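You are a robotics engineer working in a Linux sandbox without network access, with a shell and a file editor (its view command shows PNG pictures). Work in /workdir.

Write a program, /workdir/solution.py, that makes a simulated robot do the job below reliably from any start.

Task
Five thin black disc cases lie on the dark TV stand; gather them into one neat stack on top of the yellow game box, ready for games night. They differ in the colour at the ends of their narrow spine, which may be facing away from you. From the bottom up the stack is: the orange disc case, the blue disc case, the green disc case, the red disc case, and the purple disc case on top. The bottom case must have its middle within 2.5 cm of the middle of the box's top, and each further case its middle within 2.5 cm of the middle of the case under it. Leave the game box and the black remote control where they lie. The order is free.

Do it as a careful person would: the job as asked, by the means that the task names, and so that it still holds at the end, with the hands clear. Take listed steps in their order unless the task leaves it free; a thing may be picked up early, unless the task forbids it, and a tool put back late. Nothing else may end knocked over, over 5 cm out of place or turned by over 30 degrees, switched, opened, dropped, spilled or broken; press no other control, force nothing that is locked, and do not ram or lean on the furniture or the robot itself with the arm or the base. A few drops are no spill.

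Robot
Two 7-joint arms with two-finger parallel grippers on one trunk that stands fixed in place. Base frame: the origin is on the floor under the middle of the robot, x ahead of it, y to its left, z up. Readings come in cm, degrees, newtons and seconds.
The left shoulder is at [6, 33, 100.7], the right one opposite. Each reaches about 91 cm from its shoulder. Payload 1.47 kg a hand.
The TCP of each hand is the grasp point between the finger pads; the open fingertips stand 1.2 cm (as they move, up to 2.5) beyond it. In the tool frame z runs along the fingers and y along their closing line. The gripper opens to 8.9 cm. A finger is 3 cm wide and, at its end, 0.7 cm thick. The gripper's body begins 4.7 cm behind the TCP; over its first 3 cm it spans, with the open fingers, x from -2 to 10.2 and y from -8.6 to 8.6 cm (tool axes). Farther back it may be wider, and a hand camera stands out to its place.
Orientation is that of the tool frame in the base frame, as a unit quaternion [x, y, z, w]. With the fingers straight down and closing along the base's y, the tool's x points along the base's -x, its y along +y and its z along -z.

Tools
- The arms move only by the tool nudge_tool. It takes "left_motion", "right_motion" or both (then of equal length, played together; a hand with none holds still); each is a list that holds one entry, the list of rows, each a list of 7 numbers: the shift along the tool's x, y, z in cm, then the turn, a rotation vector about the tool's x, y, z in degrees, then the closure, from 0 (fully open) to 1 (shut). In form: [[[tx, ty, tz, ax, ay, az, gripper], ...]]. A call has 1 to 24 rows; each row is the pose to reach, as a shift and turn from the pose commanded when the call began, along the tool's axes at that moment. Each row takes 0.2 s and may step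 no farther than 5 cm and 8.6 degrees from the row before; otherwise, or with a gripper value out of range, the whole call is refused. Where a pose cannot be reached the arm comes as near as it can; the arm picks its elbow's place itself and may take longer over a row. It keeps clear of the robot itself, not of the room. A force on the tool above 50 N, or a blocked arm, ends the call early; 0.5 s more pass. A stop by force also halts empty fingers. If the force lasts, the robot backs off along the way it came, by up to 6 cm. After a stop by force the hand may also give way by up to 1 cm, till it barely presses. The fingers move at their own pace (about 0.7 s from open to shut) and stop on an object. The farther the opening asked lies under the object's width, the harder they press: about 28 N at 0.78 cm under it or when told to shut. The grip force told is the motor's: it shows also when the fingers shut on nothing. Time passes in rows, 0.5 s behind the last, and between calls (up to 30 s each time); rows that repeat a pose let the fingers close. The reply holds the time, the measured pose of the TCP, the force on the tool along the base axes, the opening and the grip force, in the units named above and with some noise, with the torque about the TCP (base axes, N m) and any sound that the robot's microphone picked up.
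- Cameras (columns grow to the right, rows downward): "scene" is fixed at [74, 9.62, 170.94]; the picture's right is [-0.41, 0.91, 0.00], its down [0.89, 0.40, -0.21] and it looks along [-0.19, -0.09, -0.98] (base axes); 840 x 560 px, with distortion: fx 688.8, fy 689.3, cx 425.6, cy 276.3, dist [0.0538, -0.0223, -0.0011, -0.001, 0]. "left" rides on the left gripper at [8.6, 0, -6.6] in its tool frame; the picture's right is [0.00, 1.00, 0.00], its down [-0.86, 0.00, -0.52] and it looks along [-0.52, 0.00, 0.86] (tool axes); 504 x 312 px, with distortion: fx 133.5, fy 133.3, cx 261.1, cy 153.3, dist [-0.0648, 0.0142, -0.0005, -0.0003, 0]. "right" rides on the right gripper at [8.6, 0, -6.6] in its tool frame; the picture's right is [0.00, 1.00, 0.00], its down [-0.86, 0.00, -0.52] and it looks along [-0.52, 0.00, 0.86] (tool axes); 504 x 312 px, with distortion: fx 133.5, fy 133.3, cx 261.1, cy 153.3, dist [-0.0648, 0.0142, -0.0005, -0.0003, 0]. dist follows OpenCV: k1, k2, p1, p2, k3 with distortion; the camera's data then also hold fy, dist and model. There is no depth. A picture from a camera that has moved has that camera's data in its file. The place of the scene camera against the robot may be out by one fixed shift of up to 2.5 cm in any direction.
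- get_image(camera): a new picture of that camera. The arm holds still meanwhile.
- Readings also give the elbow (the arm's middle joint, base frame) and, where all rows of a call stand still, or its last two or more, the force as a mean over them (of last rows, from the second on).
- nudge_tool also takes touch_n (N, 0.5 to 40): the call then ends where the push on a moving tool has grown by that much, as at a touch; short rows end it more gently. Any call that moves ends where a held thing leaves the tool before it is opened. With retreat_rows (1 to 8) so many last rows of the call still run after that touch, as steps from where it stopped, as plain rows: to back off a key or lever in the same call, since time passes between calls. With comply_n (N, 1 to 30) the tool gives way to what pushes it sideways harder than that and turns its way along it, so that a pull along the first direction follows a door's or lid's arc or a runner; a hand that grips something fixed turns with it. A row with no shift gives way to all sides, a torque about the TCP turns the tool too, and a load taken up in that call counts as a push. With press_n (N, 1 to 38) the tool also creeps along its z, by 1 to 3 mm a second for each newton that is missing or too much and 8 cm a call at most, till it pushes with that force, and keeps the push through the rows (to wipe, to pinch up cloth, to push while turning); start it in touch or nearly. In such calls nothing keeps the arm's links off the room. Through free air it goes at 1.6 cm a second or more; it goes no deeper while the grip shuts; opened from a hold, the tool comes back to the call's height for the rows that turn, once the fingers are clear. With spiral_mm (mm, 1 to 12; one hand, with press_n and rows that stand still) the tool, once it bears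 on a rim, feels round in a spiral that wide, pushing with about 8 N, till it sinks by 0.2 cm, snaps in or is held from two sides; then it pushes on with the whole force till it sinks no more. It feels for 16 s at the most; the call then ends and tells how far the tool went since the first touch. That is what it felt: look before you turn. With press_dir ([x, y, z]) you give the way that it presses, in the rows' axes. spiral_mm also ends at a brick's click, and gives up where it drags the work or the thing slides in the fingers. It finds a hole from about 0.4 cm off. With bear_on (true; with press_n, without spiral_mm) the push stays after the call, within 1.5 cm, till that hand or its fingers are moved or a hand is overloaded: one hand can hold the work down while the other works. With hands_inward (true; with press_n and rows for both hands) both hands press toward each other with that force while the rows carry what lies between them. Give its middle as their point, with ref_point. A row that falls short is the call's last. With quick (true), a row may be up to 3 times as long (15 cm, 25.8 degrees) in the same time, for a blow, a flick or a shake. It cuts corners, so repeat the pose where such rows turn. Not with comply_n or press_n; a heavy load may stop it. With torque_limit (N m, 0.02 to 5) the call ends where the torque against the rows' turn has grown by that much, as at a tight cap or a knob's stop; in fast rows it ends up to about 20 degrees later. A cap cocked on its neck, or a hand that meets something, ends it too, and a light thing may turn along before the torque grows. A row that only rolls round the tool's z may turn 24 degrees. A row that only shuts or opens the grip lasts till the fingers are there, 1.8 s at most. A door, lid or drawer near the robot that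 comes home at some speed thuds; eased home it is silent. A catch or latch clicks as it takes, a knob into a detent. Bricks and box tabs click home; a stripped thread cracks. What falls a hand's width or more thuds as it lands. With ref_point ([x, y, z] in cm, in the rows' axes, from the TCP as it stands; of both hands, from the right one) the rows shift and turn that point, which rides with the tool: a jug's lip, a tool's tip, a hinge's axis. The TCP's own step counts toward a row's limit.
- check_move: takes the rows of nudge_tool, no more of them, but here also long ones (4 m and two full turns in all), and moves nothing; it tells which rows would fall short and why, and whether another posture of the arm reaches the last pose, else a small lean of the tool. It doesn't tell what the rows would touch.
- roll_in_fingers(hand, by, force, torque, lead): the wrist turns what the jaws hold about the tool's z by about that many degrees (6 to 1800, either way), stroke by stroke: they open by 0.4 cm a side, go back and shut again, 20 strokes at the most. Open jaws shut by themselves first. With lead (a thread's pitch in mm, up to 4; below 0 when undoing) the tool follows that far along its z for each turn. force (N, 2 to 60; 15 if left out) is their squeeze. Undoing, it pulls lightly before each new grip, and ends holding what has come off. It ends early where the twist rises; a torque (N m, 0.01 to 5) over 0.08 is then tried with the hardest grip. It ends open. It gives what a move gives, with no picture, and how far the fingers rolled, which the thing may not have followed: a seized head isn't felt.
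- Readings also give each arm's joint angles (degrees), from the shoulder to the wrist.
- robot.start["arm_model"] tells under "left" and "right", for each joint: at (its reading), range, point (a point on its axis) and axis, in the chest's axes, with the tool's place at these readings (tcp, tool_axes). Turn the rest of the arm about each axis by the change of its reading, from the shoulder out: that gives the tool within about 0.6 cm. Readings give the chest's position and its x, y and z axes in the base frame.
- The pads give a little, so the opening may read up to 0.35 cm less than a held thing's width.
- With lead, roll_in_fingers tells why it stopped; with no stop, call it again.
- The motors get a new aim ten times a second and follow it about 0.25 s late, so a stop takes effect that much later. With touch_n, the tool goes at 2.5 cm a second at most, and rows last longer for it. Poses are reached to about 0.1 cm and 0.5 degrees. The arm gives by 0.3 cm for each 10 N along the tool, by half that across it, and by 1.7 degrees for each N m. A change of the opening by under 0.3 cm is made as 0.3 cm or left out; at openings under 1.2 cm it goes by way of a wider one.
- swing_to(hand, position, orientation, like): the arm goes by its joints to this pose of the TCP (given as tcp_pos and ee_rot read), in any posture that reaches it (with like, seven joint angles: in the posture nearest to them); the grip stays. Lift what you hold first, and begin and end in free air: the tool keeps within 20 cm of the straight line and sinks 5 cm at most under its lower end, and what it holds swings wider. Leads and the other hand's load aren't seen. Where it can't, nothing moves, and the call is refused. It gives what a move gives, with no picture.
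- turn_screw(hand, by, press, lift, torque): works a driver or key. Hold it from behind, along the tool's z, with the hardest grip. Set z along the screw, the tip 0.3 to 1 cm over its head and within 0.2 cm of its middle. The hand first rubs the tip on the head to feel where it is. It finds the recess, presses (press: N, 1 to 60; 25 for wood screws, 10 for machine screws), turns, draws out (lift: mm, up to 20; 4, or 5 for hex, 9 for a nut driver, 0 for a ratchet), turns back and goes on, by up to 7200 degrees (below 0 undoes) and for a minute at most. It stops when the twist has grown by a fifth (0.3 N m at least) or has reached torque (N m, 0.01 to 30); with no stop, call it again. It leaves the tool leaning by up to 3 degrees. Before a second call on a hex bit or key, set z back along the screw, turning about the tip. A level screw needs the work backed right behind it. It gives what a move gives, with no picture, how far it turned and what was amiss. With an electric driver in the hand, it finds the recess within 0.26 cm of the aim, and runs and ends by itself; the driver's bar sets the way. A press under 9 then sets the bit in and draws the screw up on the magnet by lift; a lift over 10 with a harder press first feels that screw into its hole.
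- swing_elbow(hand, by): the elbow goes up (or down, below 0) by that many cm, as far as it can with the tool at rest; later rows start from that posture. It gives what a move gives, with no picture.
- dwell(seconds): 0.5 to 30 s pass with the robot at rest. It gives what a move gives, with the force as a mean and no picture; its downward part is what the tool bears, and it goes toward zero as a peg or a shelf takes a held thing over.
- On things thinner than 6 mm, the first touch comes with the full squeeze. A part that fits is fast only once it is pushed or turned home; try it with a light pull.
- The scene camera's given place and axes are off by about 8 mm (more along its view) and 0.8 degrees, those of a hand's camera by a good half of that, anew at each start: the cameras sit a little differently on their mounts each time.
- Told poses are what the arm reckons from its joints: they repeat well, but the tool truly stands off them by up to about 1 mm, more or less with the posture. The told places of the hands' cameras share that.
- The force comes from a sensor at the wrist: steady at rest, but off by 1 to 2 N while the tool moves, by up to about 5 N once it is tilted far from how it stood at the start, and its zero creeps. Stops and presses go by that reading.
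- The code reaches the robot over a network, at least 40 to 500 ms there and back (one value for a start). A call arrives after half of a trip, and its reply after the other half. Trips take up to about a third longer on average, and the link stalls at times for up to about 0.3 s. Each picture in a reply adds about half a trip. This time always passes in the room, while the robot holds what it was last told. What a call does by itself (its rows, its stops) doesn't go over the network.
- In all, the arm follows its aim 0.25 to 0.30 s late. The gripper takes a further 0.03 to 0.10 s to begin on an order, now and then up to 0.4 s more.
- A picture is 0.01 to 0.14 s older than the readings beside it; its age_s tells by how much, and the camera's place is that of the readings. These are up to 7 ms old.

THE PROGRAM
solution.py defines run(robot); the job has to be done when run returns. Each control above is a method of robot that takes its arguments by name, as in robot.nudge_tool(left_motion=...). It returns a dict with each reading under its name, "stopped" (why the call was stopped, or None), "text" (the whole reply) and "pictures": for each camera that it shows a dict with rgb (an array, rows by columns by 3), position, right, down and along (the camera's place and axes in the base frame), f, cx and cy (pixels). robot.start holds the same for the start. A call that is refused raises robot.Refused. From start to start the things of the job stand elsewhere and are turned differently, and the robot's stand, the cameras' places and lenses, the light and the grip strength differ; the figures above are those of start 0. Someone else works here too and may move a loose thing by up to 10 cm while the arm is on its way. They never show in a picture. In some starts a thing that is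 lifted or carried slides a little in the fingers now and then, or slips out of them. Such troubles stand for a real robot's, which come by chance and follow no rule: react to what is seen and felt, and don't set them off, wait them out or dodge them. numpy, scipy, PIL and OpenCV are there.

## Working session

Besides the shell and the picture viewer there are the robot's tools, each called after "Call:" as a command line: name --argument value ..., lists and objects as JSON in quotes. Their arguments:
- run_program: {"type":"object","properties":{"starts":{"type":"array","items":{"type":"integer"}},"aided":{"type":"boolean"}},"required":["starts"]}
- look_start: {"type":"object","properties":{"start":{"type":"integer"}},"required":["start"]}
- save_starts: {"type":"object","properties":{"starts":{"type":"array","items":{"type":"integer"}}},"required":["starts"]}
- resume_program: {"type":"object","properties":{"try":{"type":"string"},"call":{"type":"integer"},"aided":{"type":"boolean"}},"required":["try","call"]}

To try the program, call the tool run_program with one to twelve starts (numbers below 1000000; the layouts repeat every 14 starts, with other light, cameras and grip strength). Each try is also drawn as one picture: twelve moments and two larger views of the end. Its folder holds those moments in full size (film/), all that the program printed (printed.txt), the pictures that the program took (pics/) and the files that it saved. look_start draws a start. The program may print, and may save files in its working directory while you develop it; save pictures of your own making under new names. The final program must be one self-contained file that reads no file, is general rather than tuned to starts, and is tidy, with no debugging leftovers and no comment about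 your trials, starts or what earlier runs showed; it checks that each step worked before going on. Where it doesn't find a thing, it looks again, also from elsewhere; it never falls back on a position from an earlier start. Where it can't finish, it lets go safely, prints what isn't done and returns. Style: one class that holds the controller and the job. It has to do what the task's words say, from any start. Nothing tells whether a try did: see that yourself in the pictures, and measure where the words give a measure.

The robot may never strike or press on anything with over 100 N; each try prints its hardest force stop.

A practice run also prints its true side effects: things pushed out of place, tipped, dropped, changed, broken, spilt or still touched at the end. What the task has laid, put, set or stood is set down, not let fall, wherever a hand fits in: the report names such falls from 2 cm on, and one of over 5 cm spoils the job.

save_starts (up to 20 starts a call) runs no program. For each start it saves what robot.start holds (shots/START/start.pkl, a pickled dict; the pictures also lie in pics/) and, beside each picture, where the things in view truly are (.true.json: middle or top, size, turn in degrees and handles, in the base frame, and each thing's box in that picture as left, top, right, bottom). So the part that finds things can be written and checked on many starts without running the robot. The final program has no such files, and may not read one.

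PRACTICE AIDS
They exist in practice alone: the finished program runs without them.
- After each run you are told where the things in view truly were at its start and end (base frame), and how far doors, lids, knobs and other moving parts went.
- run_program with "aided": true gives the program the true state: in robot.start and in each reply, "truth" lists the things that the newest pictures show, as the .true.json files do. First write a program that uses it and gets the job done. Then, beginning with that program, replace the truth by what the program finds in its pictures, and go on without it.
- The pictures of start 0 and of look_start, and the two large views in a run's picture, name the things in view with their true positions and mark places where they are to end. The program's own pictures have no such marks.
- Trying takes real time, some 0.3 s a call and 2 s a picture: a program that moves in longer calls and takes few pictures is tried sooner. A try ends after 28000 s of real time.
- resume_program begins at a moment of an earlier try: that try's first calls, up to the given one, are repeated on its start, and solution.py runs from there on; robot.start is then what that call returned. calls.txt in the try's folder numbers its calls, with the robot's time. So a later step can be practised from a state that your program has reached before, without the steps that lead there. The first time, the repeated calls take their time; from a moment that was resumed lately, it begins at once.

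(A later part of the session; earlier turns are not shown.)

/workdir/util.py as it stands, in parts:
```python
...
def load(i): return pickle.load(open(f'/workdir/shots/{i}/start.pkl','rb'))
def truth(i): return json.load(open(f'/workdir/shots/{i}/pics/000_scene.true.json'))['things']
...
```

```bash
cd /workdir && ls && cat aided1.py && cat util.py && cat mont.py && nproc && free -g
```

```text
__pycache__
aided1.py
ctl.txt
kin.py
mont.py
pics
plan.py
runs
shots
solution.py
start0
t.py
util.py
v
import numpy as np, cv2, time
from scipy.optimize import linear_sum_assignment
T0=time.time()
from scipy.spatial.transform import Rotation as Rot
np.set_printoptions(precision=2,suppress=True,linewidth=200)
def frame(yaw,pitch,roll):
    y,p,r=np.radians([yaw,pitch,roll])
    z=np.array([np.cos(y)*np.cos(p),np.sin(y)*np.cos(p),-np.sin(p)])
    left=np.array([-np.sin(y),np.cos(y),0]); up=np.cross(z,left)
    x=up*np.cos(r)+left*np.sin(r)
    return np.stack([x,np.cross(z,x),z],1)
class C:
    def __init__(s,robot):
        s.r=robot; s.st=robot.start; s.grip={'left':0,'right':0}
    def pose(s,h):
        return np.array(s.st[h+'_tcp_pos']),Rot.from_quat(s.st[h+'_ee_rot']).as_matrix()
    def show(s,h,tag,P=None,R=None):
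        p,r=s.pose(h)
        e='' if P is None else 'err %.2f %.1f'%(np.linalg.norm(p-P),np.degrees(Rot.from_matrix(r.T@R).magnitude()))
        print('%.0f/%.0f'%(s.st['time_s'],time.time()-T0),h,tag,p,e,'F',s.st[h+'_force'],'gap',s.st[h+'_finger_gap'],s.st[h+'_grip_force'],s.st['stopped'])
    def swing(s,h,P,R,like=None):
        kw={} if like is None else {'like':list(like)}
        try:
            s.st=s.r.swing_to(hand=h,position=[float(x) for x in P],orientation=Rot.from_matrix(R).as_quat().tolist(),**kw)
        except s.r.Refused as e: print('refused',e)
        s.show(h,'swing',P,R)
    def move(s,h,P,R=None,g=None,step=4,tag='move',**kw):
        if g is not None: s.grip[h]=g
        for _ in range(3):
            s.calls=getattr(s,'calls',0)+1
            if s.calls>250 or time.time()-T0>1200: raise RuntimeError('budget')
            p,r=s.pose(h)
            if R is None: R=r
            d=r.T@(np.array(P)-p); w=np.degrees(Rot.from_matrix(r.T@R).as_rotvec())
            n=max(1,int(np.ceil(max(np.linalg.norm(d)/step,np.linalg.norm(w)/8))))
            rows=[[*(d*k/n),*(w*k/n),s.grip[h]] for k in range(1,min(n,24)+1)]
            s.st=s.r.nudge_tool(**{h+'_motion':[np.array(rows).tolist()]},**kw)
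            if s.st['stopped'] and 'force on the tool changed' not in s.st['stopped']:
                print('STOP',tag,s.st['text']); s.look('stop',h); s.r.dwell(seconds=1); s.look('stop2',h); raise RuntimeError('stopped')
            if n<=24 or s.st['stopped']: break
        s.show(h,tag,P,R)
        if not s.st['stopped'] and np.linalg.norm(s.pose(h)[0]-P)>2: raise RuntimeError('short')
        x=[l for l in s.st['text'].split('\n') if 'sound' in l or 'heard' in l or 'micro' in l]
        if x: print(x)
    def pic(s,c):
        return s.r.get_image(camera=c)
    def fk(s,h,q):
        m=s.r.start['arm_model'][h]; B=len(q)
        R=np.tile(np.eye(3),(B,1,1)); t=np.tile(np.array(s.r.start['chest position'],float),(B,1)); pts=[];axs=[]
        for j,(a,p,ax) in enumerate(zip(m['at'],np.array(m['point']),np.array(m['axis']))):
            pts.append(R@p+t);axs.append(R@ax)
            r=Rot.from_rotvec(np.radians(q[:,j]-a)[:,None]*ax/np.linalg.norm(ax)).as_matrix()
            t=t+np.einsum('bij,bj->bi',R,p-r@p);R=R@r
        return R@np.array(m['tcp'])+t,R@np.array(m['tool_axes']).T,np.stack(pts,1),np.stack(axs,1)
    def step(s,h,q,P,R,damp=.1):
        p,r,pts,axs=s.fk(h,q)
        e=np.c_[P-p,20*Rot.from_matrix(R@r.transpose(0,2,1)).as_rotvec()]
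        J=np.concatenate([np.cross(axs,p[:,None]-pts),20*axs],2)
        d=np.degrees(J@np.linalg.solve(J.transpose(0,2,1)@J+damp*np.eye(6),e[...,None]))[...,0]
        d*=np.minimum(1,20/(np.abs(d).max(1,keepdims=True)+1e-9))
        return q+d,np.linalg.norm(e,axis=1),pts
    def plan(s,h,way,fam,n=200):
        lim=np.array(s.r.start['arm_model'][h]['range']);rng=np.random.default_rng(0)
        lo,hi=np.array({'N':([-60,10,-70,70,-60,-20,-60],[90,80,70,150,60,60,60]),'F':([-20,20,-60,70,-170,30,-170],[100,90,60,150,-100,120,170])}[fam],float)
        q=rng.uniform(lo,hi,(n,7))
        for _ in range(30):
            q,e,pts=s.step(h,q,*way[0],damp=2); q=np.clip(q,lim[:,0],lim[:,1])
        q=q[e<.1];q0=q.copy(); sc=np.full(len(q),40.)
        for (P0,R0),(P1,R1) in zip(way,way[1:]):
            P0=np.array(P0,float);P1=np.array(P1,float);w=Rot.from_matrix(R1@R0.T).as_rotvec()
            k=int(max(np.linalg.norm(P1-P0)/2.5,np.degrees(np.linalg.norm(w))/5))+1
            for t in np.arange(1,k+1)/k:
                for _ in range(3): q,e,pts=s.step(h,q,P0+t*(P1-P0),Rot.from_rotvec(w*t).as_matrix()@R0)
                m=np.minimum(q-lim[:,0],lim[:,1]-q).min(1)
                wr=(pts[:,5,2]-(P0+t*(P1-P0))[2]-2)*8
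                el=(pts[:,3,2]-88)*3
                ins=(pts[:,3,1]*(1 if h=='left' else -1)-2)*3
                sc=np.minimum.reduce([sc,m,wr,el,ins,40-100*e])
        d=np.abs(q0-s.st[h+'_joint angles']).sum(1)
        i=np.argmax(sc-0.02*d); print('plan',fam,len(q),'score %.1f'%sc[i],np.round(q0[i]),np.round(q[i]))
        return q0[i]
import json
A=np.array
class J(C):
    def look(s,tag,*cams):
        for cam in ('scene',)+cams:
            r=s.pic(cam)
            if cam=='scene': T=r['truth']
        D=[t for t in T if t['name']=='disc case']
        cost=np.array([[np.linalg.norm(A(t['centre'])-c)**.5 for c in s.cs] for t in D])
        for i,k in zip(*linear_sum_assignment(cost)):
            t=D[i];p=A(t['centre'])
            if np.linalg.norm(p-s.cs[k])>0.15: print('   T',tag,k,p,t.get('foot_top_z'))
            s.cs[k]=p
        for t in T:
            if 'remote' in t['name']:
                if np.linalg.norm(A(t['centre'])-getattr(s,'rem',t['centre']))>.15: print('   T',tag,'remote',t)
                s.rem=A(t['centre'])
            if 'box' in t['name']:
                if np.linalg.norm(A(t['centre'])-s.box)>.15: print('   T',tag,'box',t)
                s.box=A(t['centre']); s.by=t['yaw']
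    def park(s,h):
        sg=1 if h=='left' else -1
        way=[([40,sg*45,92],frame(0,60,0))]*2
        s.grip[h]=1
        s.swing(h,*way[0],s.plan(h,way,'N'))
    def job(s):
        T=s.r.start['truth']
        s.cs=[A(t['centre']) for t in T if t['name']=='disc case']; b=[t for t in T if 'box' in t['name']][0]
        s.box=A(b['centre']); s.by=b['yaw']; edge=s.cs[0][0]-8; s.k=0
        for h in('left','right'):
            p,r=s.pose(h); s.move(h,[40,22*(1 if h=='left' else -1),88],g=0)
        s.look('start','left','right')
        for h in('left','right'):
            sg=1 if h=='left' else -1
            way=[([46,sg*22,90],frame(0,65,0)),([57,sg*18,90],frame(0,65,0)),([40,sg*40,92],frame(0,65,0))]
            s.swing(h,*way[0],s.plan(h,way,'N'))
            s.move(h,*way[1]); s.pic(h); s.move(h,*way[2])
        last=None
        for k in range(5):
            s.k=k
            s.look('before'); c=s.cs[k]
            h='left' if c[1]>0 else 'right'; sg=1 if h=='left' else -1
            if last and last!=h: s.park(last)
            last=h
            Rn=frame(0,65,0)
            way=[([46,c[1]*0.8,88],Rn),([c[0]-3,c[1],86],Rn),([c[0]+1.5,c[1],71.5],Rn),([edge+4.5,c[1],71.5],Rn),([edge,c[1],86],Rn)]
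            s.swing(h,*way[0],s.plan(h,way,'N'))
            s.move(h,*way[1],g=.3)
            for _ in range(3):
                for _ in range(3):
                    c=s.cs[k].copy()
                    s.move(h,[c[0]+1.5,c[1],73.5]); s.look('low',h)
                    if np.linalg.norm(c-s.cs[k])<.5: break
                    s.r.dwell(seconds=1); s.look('again')
                s.move(h,[c[0]+1.5,c[1],70],touch_n=3,step=.25,tag='touch')
                p,r=s.pose(h)
                s.move(h,p+[0,0,-.15],Rn,tag='press')
                s.move(h,p+[edge+3.1-c[0],0,-.05],Rn,step=1.5,tag='drag')
                p,r=s.pose(h);s.move(h,p+[0,0,2],Rn)
                s.move(h,[edge,p[1],86],Rn); s.look('dragged',h)
                c=s.cs[k]
                if abs(c[0]-edge-3.2)<.4: break
            else: return
            # grasp offset
            if k==0:
                n=A([np.cos(np.radians(s.by+90)),np.sin(np.radians(s.by+90))]); n*=np.sign(n[0])
                d=float(np.clip(-n[1]*5,-3.5,3.5))
                off=max(0,(4.5+.6+(-7.1+3.2)*n[0]+d*n[1]+1.5*abs(n[1]))/n[0])
            else: d=0; off=3.2+.7
            print('d',d,'off',off)
            roll=90*sg
            R0=frame(0,0,roll);Rp=frame(0,20,roll);R4=frame(0,4,roll)
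            G=A([c[0]-7.1+3.2-2.45,c[1]+d,68.3])
            top=72.6+1.4*k
            B=A([s.box[0]-off-7.1+3.2-2.45,s.box[1]+d,top+.7+.95])
            way=[([edge-3,c[1]*0.7,83],Rp),(G+[-3,0,8],Rp),(G+[-3,0,.8],Rp),(G,R0),(G+[0,0,7],R0),([min(B[0]-12,edge+4),B[1],top+3.2],R4),(B+[0,0,1.5],R4),(B,R4)]
            s.swing(h,*way[0],s.plan(h,way,'F'))
            s.move(h,*way[1],g=.5)
            s.move(h,*way[2]); s.look('pre',h)
            s.move(h,*way[3],step=1,touch_n=4,tag='in')
            if s.st['stopped']: return
            s.move(h,*way[3],g=1,tag='pinch'); pass
            s.move(h,G+[0,0,1],step=1,tag='lift'); s.move(h,G+[4.5,0,1.2],step=2,tag='lift2'); s.move(h,G+[5,0,7],step=2,tag='lift3'); s.look('lifted')
            s.move(h,*way[5],step=3,tag='carry'); s.look('carried',h)
            p,r=s.pose(h); rel=s.cs[k]-p; print('rel',rel)
            if s.st[h+'_finger_gap']<.8 or np.linalg.norm(rel)>10: print('LOST'); s.r.dwell(seconds=1); s.look('lost',h); return
            B[:2]=s.box[:2]-[off,0]-rel[:2]
            s.move(h,B+[0,0,1.5],R4,step=2); s.look('over')
            if s.st[h+'_finger_gap']<.8: print('LOST'); s.r.dwell(seconds=1); s.look('lost',h); return
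            s.move(h,B,R4,step=.3,touch_n=3,tag='down'); pass
            s.move(h,B,R4,g=.6,tag='open'); pass
            s.move(h,B-[4.5,0,0],R4,step=1.5,tag='out'); s.look('out')
            Rq=frame(0,10,roll)
            P=A([s.box[0]-7.1-2.45,s.cs[k][1],top+1.0+.42])
            s.move(h,[B[0]-4.5,P[1],P[2]],Rq,g=1)
            s.move(h,[B[0]-4.5,P[1],P[2]],Rq,g=1)
            s.move(h,P,Rq,step=.6,touch_n=4,tag='push'); 
            s.move(h,P+[-6,0,3],Rq);s.look('pushed',h)
            s.move(h,[edge-2,P[1]+sg*10,84],Rp); pass
        s.park(h); s.look('end')
def run(robot):
    import io,contextlib
    with open('log.txt','w') as f, contextlib.redirect_stdout(f):
        try: J(robot).job()
        except RuntimeError as e: print('END',e)
    print(open('log.txt').read()[-120:])
import pickle, json, cv2, numpy as np
from scipy.spatial.transform import Rotation as Rot
def load(i): return pickle.load(open(f'/workdir/shots/{i}/start.pkl','rb'))
def truth(i): return json.load(open(f'/workdir/shots/{i}/pics/000_scene.true.json'))['things']
def loadpic(path):
    p=json.load(open(path.replace('.png','.json')))
    for k in ('position','right','down','along','dist'): p[k]=np.array(p[k],float)
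    p['rgb']=cv2.imread(path)[:,:,::-1].copy()
    return p
def proj(p,P):
    P=np.asarray(P,float)-p['position']
    x=P@p['right'];y=P@p['down'];z=P@p['along']
    x=x/z;y=y/z;r2=x*x+y*y;k1,k2,p1,p2,k3=p['dist']
    g=1+k1*r2+k2*r2*r2+k3*r2**3
    return np.stack([p['cx']+p['f']*(x*g+2*p1*x*y+p2*(r2+2*x*x)),p['cy']+p['fy']*(y*g+p1*(r2+2*y*y)+2*p2*x*y)],-1)
def ray(p,uv):
    K=np.array([[p['f'],0,p['cx']],[0,p['fy'],p['cy']],[0,0,1]])
    n=cv2.undistortPointsIter(np.array(uv,float).reshape(-1,1,2),K,np.array(p['dist']),None,None,(3,50,1e-9)).reshape(-1,2)
    return n[:,:1]*p['right']+n[:,1:]*p['down']+p['along']
def back(p,uv,z):
    d=ray(p,uv); return p['position']+d*((z-p['position'][2])/d[:,2:])
def ortho(p,z,x0=40,x1=105,y0=-60,y1=60,s=0.125):
    X,Y=np.meshgrid(np.arange(x1,x0,-s),np.arange(y1,y0,-s),indexing='ij')
    uv=proj(p,np.stack([X,Y,np.full_like(X,z)],-1)).astype('float32')
    return cv2.remap(p['rgb'],uv[...,0],uv[...,1],cv2.INTER_LINEAR)
def fk(m,q):
    R=np.eye(3);t=np.zeros(3);pts=[];axs=[]
    for a,p,ax,qi in zip(m['at'],m['point'],m['axis'],q):
        p=np.array(p);ax=np.array(ax)
        pts.append(R@p+t);axs.append(R@ax)
        r=Rot.from_rotvec(ax/np.linalg.norm(ax)*np.radians(qi-a)).as_matrix()
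        t=t+R@(p-r@p);R=R@r
    o=np.array([0,0,100.7])
    return R@m['tcp']+t+o,R@np.array(m['tool_axes']).T,np.array(pts)+o,np.array(axs)
import sys,cv2,numpy as np,glob
def mont(files,out,cols=3,w=560,gamma=0.7):
    ims=[]
    for f in files:
        im=cv2.imread(f); im=cv2.resize(im,(w,int(w*0.66)),interpolation=cv2.INTER_AREA if im.shape[1]>w else cv2.INTER_CUBIC)
        im=((im/255.)**gamma*255).astype('uint8'); cv2.putText(im,f.split('/')[-1],(5,18),0,.6,(0,255,0),2); ims.append(im)
    while len(ims)%cols: ims.append(np.zeros_like(ims[0]))
    cv2.imwrite(out,np.vstack([np.hstack(ims[i:i+cols]) for i in range(0,len(ims),cols)]))
if __name__=='__main__':
    mont(sys.argv[3:],'/workdir/v/a.png',int(sys.argv[1]),int(sys.argv[2]))
2
               total        used        free      shared  buff/cache   available
Mem:               3           0           3           0           0           3
Swap:              0           0           0
```

```bash
cd /workdir && ls runs runs/007_start11 runs/007_start11/pics | head -150; ls runs/008_start14/pics; cat runs/008_start14/log.txt; cat runs/008_start14/pics/$(ls runs/008_start14/pics | grep json | head -3 | tail -1)
```

```text
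runs:
002_start0
003_start11
004_start11
005_start0
006_start3
007_start1
007_start11
007_start12
007_start7
008_start14
008_start16
008_start18
008_start19
008_start20
008_start22
008_start23
008_start24

runs/007_start11:
calls.txt
film
film.png
pics
printed.txt
solution.py

runs/007_start11/pics:
000_left.json
000_left.png
000_right.json
000_right.png
000_scene.json
000_scene.png
003_scene.json
003_scene.png
004_left.json
004_left.png
005_right.json
005_right.png
009_scene.json
009_scene.png
012_scene.json
012_scene.png
013_right.json
013_right.png
015_scene.json
015_scene.png
023_scene.json
023_scene.png
024_right.json
024_right.png
028_scene.json
028_scene.png
029_right.json
029_right.png
031_scene.json
031_scene.png
032_right.json
032_right.png
038_scene.json
038_scene.png
040_scene.json
040_scene.png
041_right.json
041_right.png
043_scene.json
043_scene.png
044_right.json
044_right.png
049_scene.json
049_scene.png
050_right.json
050_right.png
056_scene.json
056_scene.png
057_right.json
057_right.png
059_scene.json
059_scene.png
064_scene.json
064_scene.png
065_left.json
065_left.png
067_scene.json
067_scene.png
075_scene.json
075_scene.png
076_left.json
076_left.png
080_scene.json
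080_scene.png
081_left.json
081_left.png
083_scene.json
083_scene.png
084_left.json
084_left.png
090_scene.json
090_scene.png
092_scene.json
092_scene.png
093_left.json
093_left.png
095_scene.json
095_scene.png
096_left.json
096_left.png
100_scene.json
100_scene.png
101_left.json
101_left.png
107_scene.json
107_scene.png
108_left.json
108_left.png
110_scene.json
110_scene.png
115_scene.json
115_scene.png
116_right.json
116_right.png
118_scene.json
118_scene.png
126_scene.json
126_scene.png
127_right.json
127_right.png
130_scene.json
130_scene.png
131_right.json
131_right.png
133_scene.json
133_scene.png
134_right.json
134_right.png
139_scene.json
139_scene.png
141_scene.json
141_scene.png
142_right.json
142_right.png
144_scene.json
144_scene.png
145_right.json
145_right.png
149_scene.json
149_scene.png
150_right.json
150_right.png
000_left.json
000_left.png
000_right.json
000_right.png
000_scene.json
000_scene.png
003_scene.json
003_scene.png
004_left.json
004_left.png
005_right.json
005_right.png
009_left.json
009_left.png
014_right.json
014_right.png
016_scene.json
016_scene.png
021_scene.json
021_scene.png
022_left.json
022_left.png
029_scene.json
029_scene.png
030_left.json
030_left.png
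035_scene.json
035_scene.png
036_left.json
036_left.png
042_scene.json
042_scene.png
043_left.json
043_left.png
045_scene.json
045_scene.png
046_left.json
046_left.png
1/1 left move [39.94 21.97 87.95] err 0.08 0.1 F [-0.2, 0.0, -0.1] gap 8.87 0.1 None
3/4 right move [ 40.03 -21.96  87.92] err 0.09 0.1 F [0.2, 0.2, -0.1] gap 8.87 0.0 None
plan N 199 score 33.1 [-53.  36.  97. 133. 108. -55. -94.] [-101.   54.  119.  146.  112.  -59. -123.]
8/10 left swing [45.95 22.   90.05] err 0.07 0.2 F [0.5, -0.1, 0.3] gap 8.87 0.0 None
9/12 left move [57.05 17.95 89.86] err 0.16 0.4 F [0.2, 0.2, 0.1] gap 8.87 0.1 None
12/15 left move [40.01 39.9  92.02] err 0.10 0.3 F [0.2, 0.1, 0.0] gap 8.87 0.0 None
plan N 199 score 33.1 [-53.  36.  97. 133. 108. -55. -94.] [-101.   54.  119.  146.  112.  -59. -123.]
17/20 right swing [ 46.06 -22.    89.99] err 0.06 0.2 F [-0.2, 0.4, 0.1] gap 8.87 0.0 None
18/22 right move [ 57.02 -17.95  89.99] err 0.05 0.2 F [0.3, 0.4, 0.4] gap 8.87 0.0 None
20/25 right move [ 39.73 -40.03  91.91] err 0.29 0.5 F [0.5, 0.6, 0.2] gap 8.87 0.0 None
plan N 199 score 39.7 [-28.  18.  73. 130. -58.  40.  86.] [-16.  32.  58. 115. -67.  44.  82.]
26/32 left swing [46.    1.36 88.03] err 0.03 0.3 F [0.3, 0.1, 0.1] gap 8.87 0.0 None
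27/34 left move [59.99  1.73 85.98] err 0.04 0.3 F [0.1, 0.0, -0.1] gap 6.19 0.1 None
29/35 left move [64.56  1.67 73.55] err 0.08 0.2 F [0.3, -0.1, 0.2] gap 6.19 0.1 None
32/40 left touch [64.5   1.67 71.49] err 1.49 0.2 F [0.4, -0.1, 0.5] gap 6.19 0.0 stopped in row 12 (left hand): the force on the tool changed by as much as was asked; the commanded pose now lies on the row's line, as far along as the tool got
33/41 left press [64.5   1.68 71.48] err 0.14 0.4 F [-0.2, 0.4, 2.2] gap 6.19 0.7 None
34/43 left drag [59.66  1.71 71.49] err 0.09 0.2 F [1.4, -0.3, 3.4] gap 6.19 0.3 None
35/45 left move [59.54  1.76 73.24] err 0.28 0.4 F [0.4, 0.1, 0.1] gap 6.19 0.1 None
36/46 left move [55.05  1.67 86.07] err 0.09 0.2 F [0.4, 0.0, -0.1] gap 6.19 0.2 None
   T dragged 0 [58.   1.7 68.3] [67.6, 69.0]
d -2.2699524986977333 off 1.4315534189469192
plan F 146 score 30.5 [  29.   25.   20.  132. -123.   61. -117.] [  28.   67.    6.   80. -144.   60. -113.]
42/53 left swing [51.99  1.14 82.97] err 0.06 0.3 F [0.4, 0.4, 0.1] gap 6.19 0.1 None
42/54 left move [48.72 -0.51 76.35] err 0.10 0.2 F [0.7, 0.4, 0.4] gap 4.49 0.0 None
44/56 left move [48.59 -0.6  69.05] err 0.08 0.4 F [0.2, 0.0, 0.0] gap 4.49 0.0 None
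46/59 left in [51.58 -0.46 68.31] err 0.13 0.2 F [0.4, 0.5, 0.0] gap 4.49 0.0 None
47/61 left pinch [51.69 -0.64 68.32] err 0.08 0.5 F [0.2, 0.4, -0.1] gap 1.39 28.1 None
48/63 left lift [51.63 -0.68 69.36] err 0.13 0.3 F [0.4, 0.4, -0.8] gap 1.39 27.8 None
STOP lift2 time_s: 49.8
left_tcp_pos: [53.33, -0.65, 69.27]
left_ee_rot: [0.513, 0.504, 0.491, 0.492]
left_force: [-0.9, 0.6, 0.2]
left_torque: [-0.03, 0.13, -0.07]
left_finger_gap: 1.39
left_grip_force: 27.6
left_joint angles: [44.6, 60.8, 9.8, 113.8, -131.5, 90.6, -100.4]
left_elbow: [25.4, 12.59, 110.5]
right_tcp_pos: [39.87, -39.99, 91.92]
right_ee_rot: [0.976, 0.0, 0.218, -0.002]
right_force: [0.5, 0.2, 0.1]
right_torque: [-0.02, 0.05, 0.0]
right_finger_gap: 8.87
right_grip_force: 0.0
right_joint angles: [-101.0, 55.4, 119.6, 146.5, 110.7, -60.1, -122.4]
right_elbow: [6.21, -56.1, 119.49]
left joints allow a turn about the tool's z of: [80.0, -310.0]
chest position: [0.03, 0.01, 100.71]
chest axes: [[1.0, 0.0, -0.0001], [0.0, 1.0, -0.0001], [0.0001, 0.0001, 1.0]]
stops so far: 1, the hardest at 63 N
stopped in row 3 (left hand): the force on the tool passed its limit at 63 N (the readings are from after the stop); the commanded pose is now the measured one
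   T stop 0 [59.7  1.6 69. ] [68.0, 70.0]
END stopped
{"position": [87.01, -2.34, 168.97], "right": [0.2554, 0.9668, 0.0], "down": [0.928, -0.2451, -0.2806], "along": [-0.2713, 0.0716, -0.9598], "f": 585.2, "cx": 425.6, "cy": 276.3, "fy": 585.7, "dist": [0.0538, -0.0223, -0.0011, -0.001, 0], "model": "radial", "age_s": 0.052}
```

```bash
cd /workdir && cat runs/007_start11/printed.txt | head -150; python3 -c "
import util,json
print(json.dumps(util.truth(0),indent=0)[:2500])
s=util.load(0); print(s.keys()); print({k:v for k,v in s['pictures']['scene'].items() if k!='rgb'})"
```

```text
2/2 left move [39.91 21.96 91.97] err 0.10 0.1 F [0.0, -0.2, 0.1] gap 8.88 0.0 None
3/4 right move [ 40.   -22.06  92.01] err 0.06 0.3 F [0.3, -0.1, 0.4] gap 8.88 0.0 None
plan N 191 score 39.0 [ -64.  -13.   23.  142. -134.  -35.  104.] [ -64.  -13.   23.  142. -134.  -35.  104.]
11/14 left swing [40.   45.   92.04] err 0.04 0.1 F [0.3, -0.2, 0.0] gap 8.88 0.1 None
plan N 191 score 35.6 [  61.  -47.  -59.  145.  117.  -45. -139.] [  61.  -47.  -59.  145.  117.  -45. -139.]
15/19 right swing [ 39.96 -44.98  92.  ] err 0.04 0.3 F [1.0, 0.2, 0.7] gap 8.88 0.1 None
plan N 199 score 39.9 [ 29.  26.  27. 103. 134. -46. -97.] [  28.   32.   24.   98.  134.  -44. -102.]
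18/24 right swing [46.01 -2.61 87.91] err 0.10 0.4 F [0.4, 0.1, 0.2] gap 8.88 0.0 None
20/25 right move [54.99 -3.23 86.11] err 0.13 0.4 F [0.5, 0.1, 0.3] gap 6.22 0.0 None
22/29 right move [59.48 -3.36 72.95] err 0.08 0.2 F [0.7, 0.4, 0.4] gap 6.22 0.1 None
24/32 right move [59.57 -3.23 73.03] err 0.10 0.1 F [0.1, 0.1, 0.5] gap 6.22 0.1 None
27/35 right touch [59.53 -3.31 71.5 ] err 1.50 0.1 F [0.1, -0.2, 0.7] gap 6.22 0.3 stopped in row 9 (right hand): the force on the tool changed by as much as was asked; the commanded pose now lies on the row's line, as far along as the tool got
28/36 right press [59.55 -3.3  71.5 ] err 0.15 0.2 F [0.5, -0.1, 2.3] gap 6.22 0.2 None
29/39 right drag [54.85 -3.29 71.48] err 0.13 0.3 F [2.1, 0.5, 3.8] gap 6.22 0.0 None
30/41 right move [54.65 -3.36 73.29] err 0.28 0.3 F [0.4, 0.1, 0.5] gap 6.22 0.1 None
32/43 right move [50.02 -3.31 85.97] err 0.04 0.2 F [0.5, 0.2, 0.0] gap 6.22 0.2 None
   T dragged 0 [53.2 -3.3 68.3] [67.6, 69.0]
d 0.2616797812147192 off 1.271896577297224
plan F 148 score 32.5 [  27.   23.   29.  140. -121.   72. -113.] [  30.   58.   12.  101. -143.   75. -111.]
39/52 right swing [46.97 -2.32 82.99] err 0.03 0.1 F [1.2, 0.1, 0.6] gap 6.22 0.1 None
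41/54 right move [44.1  -3.06 76.31] err 0.06 0.2 F [0.4, -0.3, 0.1] gap 8.88 0.1 None
43/58 right move [44.02 -2.97 69.32] err 0.08 0.2 F [1.2, 0.3, 0.9] gap 8.88 0.1 None
46/62 right in [46.89 -3.06 68.24] err 0.08 0.3 F [1.0, 0.1, 0.4] gap 8.88 0.0 None
47/64 right move [46.88 -3.05 68.36] err 0.07 0.3 F [1.0, 0.3, 0.0] gap 3.55 0.0 None
48/66 right pinch [46.82 -3.07 68.33] err 0.05 0.2 F [0.5, 0.4, 1.6] gap 1.41 27.4 None
50/69 right lift [46.75 -3.07 75.22] err 0.13 0.2 F [1.1, 0.2, -0.5] gap 1.41 27.8 None
   T lifted 0 [53.1 -3.3 75.2] [74.5, 75.9]
52/73 right carry [54.13  0.07 75.85] err 0.18 0.2 F [0.8, 0.1, -0.2] gap 1.41 28.0 None
   T carried 0 [60.5 -0.2 75.4] [74.2, 76.7]
rel [ 6.37 -0.27 -0.45]
55/80 right move [66.65 -0.07 75.72] err 0.05 0.4 F [0.7, 0.2, -0.3] gap 1.41 28.1 None
   T over 0 [73.  -0.3 75.3] [74.1, 76.5]
58/85 right down [66.59  0.01 74.26] err 0.08 0.4 F [0.8, -0.1, -0.6] gap 1.41 28.1 None
59/88 right open [66.68 -0.05 74.28] err 0.04 0.2 F [1.3, 0.0, -0.1] gap 3.51 0.1 None
61/89 right out [62.16 -0.11 74.28] err 0.09 0.2 F [0.9, 0.1, -0.1] gap 3.51 0.0 None
   T out 0 [72.9 -0.2 73.3] [72.6, 74.0]
63/94 right move [62.17 -0.16 73.94] err 0.09 0.5 F [1.0, -0.1, 0.2] gap 0.0 21.4 None
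64/95 right move [62.18 -0.18 74.08] err 0.07 0.2 F [0.9, -0.1, 0.0] gap 0.0 21.6 None
66/98 right push [64.69 -0.21 74.01] err 0.06 0.2 F [0.5, 0.2, 0.3] gap 0.0 21.3 None
68/101 right move [58.79 -0.19 77.05] err 0.05 0.7 F [0.9, -0.2, 0.5] gap 0.0 21.9 None
   T pushed 0 [74.3 -0.1 73.3] [72.6, 74.0]
70/106 right move [ 48.01 -10.22  83.97] err 0.04 0.3 F [0.6, 0.2, 0.3] gap 0.0 21.9 None
plan N 191 score 39.0 [ -64.  -13.   23.  142. -134.  -35.  104.] [ -64.  -13.   23.  142. -134.  -35.  104.]
76/115 right swing [ 39.95 -45.01  91.99] err 0.05 0.2 F [0.9, 0.0, 0.1] gap 0.0 21.9 None
plan N 199 score 39.9 [-68.  37. 101. 142. -76.  49.  85.] [-65.  33.  90. 139. -77.  41.  80.]
79/119 left swing [46.01 12.54 88.02] err 0.03 0.1 F [0.5, -0.6, -0.2] gap 8.88 0.0 None
80/121 left move [55.06 15.68 85.95] err 0.08 0.3 F [0.4, -0.3, 0.3] gap 6.22 0.1 None
83/126 left move [59.53 15.65 73.09] err 0.11 0.2 F [0.1, -0.5, 0.1] gap 6.22 0.1 None
   T low 1 [60.5  9.5 68.3] [67.6, 69.0]
85/129 left move [62.03  9.6  72.94] err 0.12 0.3 F [0.5, -0.3, 0.2] gap 6.22 0.1 None
87/132 left touch [62.02  9.43 71.49] err 1.49 0.3 F [0.2, 0.1, 0.6] gap 6.22 0.1 stopped in row 9 (left hand): the force on the tool changed by as much as was asked; the commanded pose now lies on the row's line, as far along as the tool got
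88/134 left press [62.02  9.4  71.51] err 0.17 0.7 F [1.3, -0.8, 3.3] gap 6.22 0.2 None
90/138 left drag [54.75  9.44 71.47] err 0.04 0.3 F [0.9, -0.6, 3.9] gap 6.22 1.0 None
91/140 left move [54.62  9.58 73.31] err 0.25 0.3 F [0.3, -0.3, 0.3] gap 6.22 0.0 None
94/143 left move [50.14  9.35 86.06] err 0.18 0.4 F [0.2, -0.2, 0.1] gap 6.22 0.0 None
   T dragged 1 [53.2  9.6 68.3] [67.6, 69.0]
d 0 off 3.9000000000000004
plan F 148 score 31.8 [  35.   17.   16.  146. -124.   68. -107.] [  36.   54.    7.  106. -138.   74. -108.]
100/153 left swing [47.03  6.78 82.95] err 0.08 0.2 F [0.4, -0.2, 0.3] gap 6.22 0.1 None
102/155 left move [44.    9.55 76.33] err 0.08 0.2 F [0.3, -0.3, -0.1] gap 8.88 0.1 None
104/159 left move [44.11  9.56 69.28] err 0.07 0.3 F [0.4, -0.4, 0.1] gap 8.88 0.0 None
106/164 left in [46.73  9.63 68.31] err 0.12 0.5 F [0.2, -0.2, 0.2] gap 8.88 0.2 None
108/166 left move [46.91  9.59 68.25] err 0.08 0.3 F [0.4, -0.4, 0.3] gap 3.59 0.0 None
110/168 left pinch [46.87  9.63 68.33] err 0.05 0.2 F [0.2, -0.5, 0.3] gap 1.41 27.8 None
111/172 left lift [46.79  9.59 75.29] err 0.06 0.1 F [0.4, -0.4, -0.6] gap 1.41 28.1 None
   T lifted 1 [53.1  9.6 75.3] [74.5, 76.0]
114/176 left carry [52.09 -0.36 77.28] err 0.11 0.2 F [0.5, -0.4, -0.4] gap 1.41 27.6 None
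   T carried 1 [58.4 -0.3 76.8] [75.6, 78.0]
rel [ 6.31  0.06 -0.48]
117/183 left move [64.11 -0.35 77.01] err 0.14 0.4 F [0.6, -0.4, -0.7] gap 1.41 27.6 None
   T over 1 [70.4 -0.3 76.5] [75.3, 77.8]
119/188 left down [64.08 -0.31 75.66] err 0.05 0.2 F [0.5, -0.4, -0.5] gap 1.41 27.9 None
121/191 left open [64.08 -0.41 75.64] err 0.05 0.2 F [0.4, -0.2, 0.2] gap 3.51 0.2 None
122/192 left out [59.59 -0.35 75.67] err 0.02 0.5 F [0.4, -0.2, 0.1] gap 3.51 0.0 None
   T out 1 [70.3 -0.3 74.7] [74.0, 75.4]
124/196 left move [59.51 -0.37 75.44] err 0.11 0.3 F [0.6, -0.3, 0.6] gap 0.0 21.5 None
125/198 left move [59.66 -0.21 75.42] err 0.11 0.2 F [0.4, -0.4, 0.0] gap 0.0 21.5 None
128/203 left push [64.74 -0.27 75.35] err 0.08 0.4 F [0.4, -0.3, 0.2] gap 0.0 21.5 None
130/205 left move [58.76 -0.38 78.47] err 0.09 0.2 F [0.4, -0.6, 0.1] gap 0.0 22.0 None
   T pushed 1 [74.3 -0.5 74.7] [74.0, 75.4]
133/211 left move [48.05  9.57 84.1 ] err 0.17 0.4 F [0.3, -0.3, 0.2] gap 0.0 22.2 None
plan N 191 score 39.0 [ -64.  -13.   23.  142. -134.  -35.  104.] [ -64.  -13.   23.  142. -134.  -35.  104.]
139/221 left swing [40.02 45.   92.02] err 0.03 0.2 F [0.2, -0.1, 0.0] gap 0.0 22.0 None
plan N 199 score 36.3 [-78.  49. 105. 147. -82.  56.  80.] [-79.  47.  96. 143. -85.  49.  74.]
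142/225 right swing [ 46.05 -17.8   88.02] err 0.07 0.3 F [0.5, -0.1, 0.6] gap 0.0 21.8 None
144/227 right move [ 54.94 -22.39  85.93] err 0.13 0.2 F [0.1, 0.4, 0.5] gap 6.22 0.2 None
146/232 right move [ 59.48 -22.28  72.96] err 0.05 0.2 F [0.6, 0.0, 0.6] gap 6.22 0.2 None
148/235 right move [ 59.47 -22.29  73.11] err 0.11 0.1 F [0.5, 0.2, 0.6] gap 6.22 0.1 None
151/238 right touch [ 59.56 -22.32  71.51] err 1.51 0.0 F [0.3, -0.3, 1.0] gap 6.22 0.1 stopped in row 9 (right hand): the force on the tool changed by as much as was asked; the commanded pose now lies on the row's line, as far along as the tool got
152/240 right press [ 59.58 -22.29  71.49] err 0.13 0.2 F [-0.6, -0.7, 4.5] gap 6.25 0.5 None
153/243 right drag [ 54.83 -22.23  71.51] err 0.12 0.2 F [1.6, 0.4, 4.0] gap 6.25 1.0 None
154/244 right move [ 54.66 -22.31  73.24] err 0.33 0.1 F [0.2, 0.1, 0.8] gap 6.22 0.1 None
156/247 right move [ 50.03 -22.27  86.07] err 0.09 0.1 F [0.9, 0.2, 0.1] gap 6.22 0.0 None
   T dragged 2 [ 53.2 -22.2  68.3] [67.6, 69.0]
d 0 off 3.9000000000000004
plan F 148 score 18.8 [  66.   11.  -25.  157. -136.   61.  -96.] [  57.   53.  -16.  106. -128.   62.  -99.]
162/257 right swing [ 47.01 -15.54  83.02] err 0.02 0.2 F [0.9, 0.1, 0.4] gap 6.22 0.1 None
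164/259 right move [ 43.96 -22.24  76.31] err 0.10 0.2 F [0.7, -0.2, 0.6] gap 8.88 0.2 None
166/263 right move [ 44.07 -22.18  69.24] err 0.07 0.2 F [1.1, 0.5, 0.4] gap 8.88 0.1 None
169/268 right in [ 46.81 -22.19  68.37] err 0.08 0.8 F [0.8, -0.4, 0.2] gap 8.88 0.1 None
170/270 right move [ 46.93 -22.28  68.27] err 0.12 0.3 F [0.8, 0.1, 0.3] gap 3.59 0.0 None
171/272 right pinch [ 46.82 -22.15  68.29] err 0.06 0.2 F [1.7, 0.1, 1.1] gap 1.41 27.7 None
173/275 right lift [ 46.74 -22.24  75.32] err 0.12 0.3 F [0.8, 0.2, -0.9] gap 1.41 27.9 None
   T lifted 2 [ 53.1 -22.2  75.3] [74.5, 76.0]
176/281 right carry [52.15 -0.19 78.61] err 0.15 0.2 F [1.1, 0.4, -0.6] gap 1.41 28.0 None
   T carried 2 [58.6 -0.2 78.1] [76.8, 79.4]
rel [ 6.45 -0.01 -0.51]
179/288 right move [64.03 -0.4  78.58] err 0.14 0.2 F [0.7, 0.0, -0.6] gap 1.41 27.8 None
   T over 2 [70.4 -0.3 78.1] [76.8, 79.4]
182/294 right down [63.91 -0.29 77.06] err 0.04 0.5 F [0.9, 0.2, -0.7] gap 1.41 27.4 None
183/296 right open [64.   -0.28 77.01] err 0.06 0.4 F [0.8, 0.0, 0.2] gap 3.51 0.0 None
185/298 right out [59.37 -0.31 77.13] err 0.11 0.2 F [1.3, -0.3, 0.6] gap 3.51 0.0 None
   T out 2 [70.1 -0.2 76.1] [75.4, 76.8]
187/303 right move [59.48 -0.18 76.8 ] err 0.04 0.7 F [0.6, -0.1, 0.4] gap 0.0 21.8 None
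188/304 right move [59.48 -0.2  76.81] err 0.03 0.2 F [0.9, 0.1, 0.4] gap 0.0 21.4 None
191/309 right push [64.73 -0.25 76.78] err 0.07 0.1 F [1.0, 0.2, 0.5] gap 0.0 21.7 None
192/311 right move [58.73 -0.13 79.86] err 0.08 0.2 F [1.3, 0.1, 0.4] gap 0.0 22.0 None
   T pushed 2 [74.3 -0.3 76.1] [75.4, 76.8]
195/316 right move [ 47.96 -10.26  83.88] err 0.14 0.4 F [0.8, 0.2, 0.6] gap 0.0 21.4 None
plan N 196 score 39.9 [  78.   43. -102.  140. -104.  -51.  108.] [  51.   40.  -86.  131. -100.  -51.   96.]
201/326 right swing [ 45.98 -32.22  87.96] err 0.05 0.2 F [0.4, 0.3, 0.1] gap 0.0 21.1 None
202/329 right move [ 55.02 -40.27  85.96] err 0.05 0.2 F [0.5, 0.1, 0.6] gap 6.22 0.0 None
205/334 right move [ 59.48 -40.32  72.99] err 0.03 0.2 F [0.8, 0.0, 0.6] gap 6.22 0.1 None
206/337 right move [ 59.62 -40.27  73.1 ] err 0.16 0.1 F [0.8, 0.3, 0.7] gap 6.22 0.0 None
209/341 right touch [ 59.53 -40.28  71.47] err 1.47 0.1 F [0.5, 0.2, 1.0] gap 6.22 0.2 stopped in row 9 (right hand): the force on the tool changed by as much as was asked; the commanded pose now lies on the row's line, as far along as the tool got
210/342 right press [ 59.57 -40.28  71.47] err 0.16 0.1 F [1.1, 0.0, 2.7] gap 6.22 0.2 None
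212/345 right drag [ 54.75 -40.34  71.46] err 0.07 0.1 F [1.8, 0.3, 3.9] gap 6.25 0.7 None
213/347 right move [ 54.66 -40.28  73.31] err 0.18 0.1 F [0.4, -0.1, -0.1] gap 6.22 0.0 None
214/350 right move [ 49.99 -40.37  85.96] err 0.05 0.1 F [0.6, -0.2, 0.5] gap 6.22 0.2 None
   T dragged 3 [ 53.  -40.3  68.3] [67.6, 69.0]
d 0 off 3.9000000000000004
plan F 147 score 12.7 [ 110.   48.  -74.  164. -159.   50.  -46.] [  68.   55.  -29.  106. -123.   54.  -94.]
219/360 right swing [ 47.02 -28.17  82.99] err 0.05 0.2 F [1.0, -0.2, 0.1] gap 6.22 0.1 None
221/362 right move [ 43.8  -40.3   76.27] err 0.06 0.3 F [0.8, 0.8, 0.6] gap 8.88 0.2 None
223/367 right move [ 43.81 -40.3   69.71] err 0.41 0.3 F [0.9, -0.2, 0.2] gap 8.88 0.1 None
226/373 right in [ 46.68 -40.3   68.33] err 0.04 0.5 F [0.9, 0.1, 0.3] gap 8.88 0.0 None
227/375 right move [ 46.59 -40.3   68.27] err 0.07 0.3 F [0.9, -0.2, 0.1] gap 3.51 0.2 None
229/378 right pinch [ 46.7  -40.29  68.29] err 0.05 0.3 F [1.0, 0.0, -0.2] gap 1.41 27.2 None
230/381 right lift [ 46.65 -40.37  75.38] err 0.11 0.2 F [0.7, -0.3, -0.3] gap 1.41 28.2 None
   T lifted 3 [ 53.  -40.3  75.3] [74.6, 76.0]
234/390 right carry [52.03 -0.27 80.08] err 0.09 0.2 F [1.1, 0.1, -0.7] gap 1.41 27.7 None
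   T carried 3 [58.4 -0.3 79.7] [78.5, 80.8]
rel [ 6.37 -0.03 -0.38]
238/396 right move [64.13 -0.35 79.88] err 0.15 0.2 F [0.6, -0.1, -0.7] gap 1.41 27.6 None
   T over 3 [70.5 -0.4 79.4] [78.2, 80.7]
240/402 right down [64.   -0.23 78.53] err 0.09 0.2 F [1.0, -0.3, -0.6] gap 1.41 28.2 None
242/404 right open [64.02 -0.32 78.42] err 0.06 0.2 F [1.2, 0.1, 0.2] gap 3.51 0.0 None
243/406 right out [59.52 -0.27 78.46] err 0.01 0.2 F [1.0, 0.2, 0.4] gap 3.51 0.1 None
   T out 3 [70.2 -0.2 77.5] [76.8, 78.2]
246/410 right move [59.57 -0.11 78.3 ] err 0.13 0.2 F [1.1, 0.1, 0.0] gap 0.0 21.9 None
[
{
"name": "disc case",
"centre": [
63.0,
1.7,
68.3
],
"size": [
1.4,
14.2,
12.5
],
"yaw": 90.0,
"tilt": 90,
"foot_top_z": [
67.6,
69.0
],
"box": [
356,
275,
470,
395
]
},
{
"name": "board game box",
"centre": [
84.0,
3.5,
70.1
],
"size": [
24.0,
9.0,
5.0
],
"yaw": 117.0,
"tilt": 0,
"foot_top_z": [
67.6,
72.6
],
"box": [
274,
434,
449,
512
]
},
{
"name": "disc case",
"centre": [
63.0,
20.7,
68.3
],
"size": [
1.4,
14.2,
12.5
],
"yaw": 90.0,
"tilt": 90,
"foot_top_z": [
67.6,
69.0
],
"box": [
471,
326,
587,
449
]
},
{
"name": "disc case",
"centre": [
63.0,
-17.3,
68.3
],
"size": [
1.4,
14.2,
12.5
],
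"yaw": 90.0,
"tilt": 90,
"foot_top_z": [
67.6,
69.0
],
"box": [
242,
226,
357,
342
]
},
{
"name": "disc case",
"centre": [
63.0,
-35.3,
68.3
],
"size": [
1.4,
14.2,
12.5
],
"yaw": -90.0,
"tilt": 90,
"foot_top_z": [
67.6,
69.0
],
"box": [
137,
180,
255,
295
]
},
{
"name": "disc case",
"centre": [
63.0,
38.7,
68.3
],
"size": [
1.4,
14.2,
12.5
],
"yaw": 90.0,
"tilt": 90,
"foot_top_z": [
67.6,
69.0
],
"box": [
584,
375,
703,
504
]
},
{
"name": "remote control",
"centre": [
87.0,
-25.0,
68.5
],
"size": [
4.6,
17.5,
1.7
],
"yaw": -90.0,
"tilt": 0,
"foot_top_z": [
67.6,
69.3
],
"box": [
139,
350,
219,
468
]
}
]
dict_keys(['stopped', 'text', 'time_s', 'left_tcp_pos', 'left_ee_rot', 'left_force', 'left_torque', 'left_finger_gap', 'left_grip_force', 'left_joint angles', 'left_elbow', 'right_tcp_pos', 'right_ee_rot', 'right_force', 'right_torque', 'right_finger_gap', 'right_grip_force', 'right_joint angles', 'right_elbow', 'chest position', 'chest axes', 'pictures', 'arm_model'])
{'position': array([ 74.  ,   9.62, 170.94]), 'right': array([-0.4069,  0.9135,  0.    ]), 'down': array([ 0.8927,  0.3976, -0.212 ]), 'along': array([-0.1936, -0.0862, -0.9773]), 'f': 688.8, 'cx': 425.6, 'cy': 276.3, 'fy': 689.3, 'dist': array([ 0.0538, -0.0223, -0.0011, -0.001 ,  0.    ]), 'model': 'radial', 'age_s': 0.04}
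```

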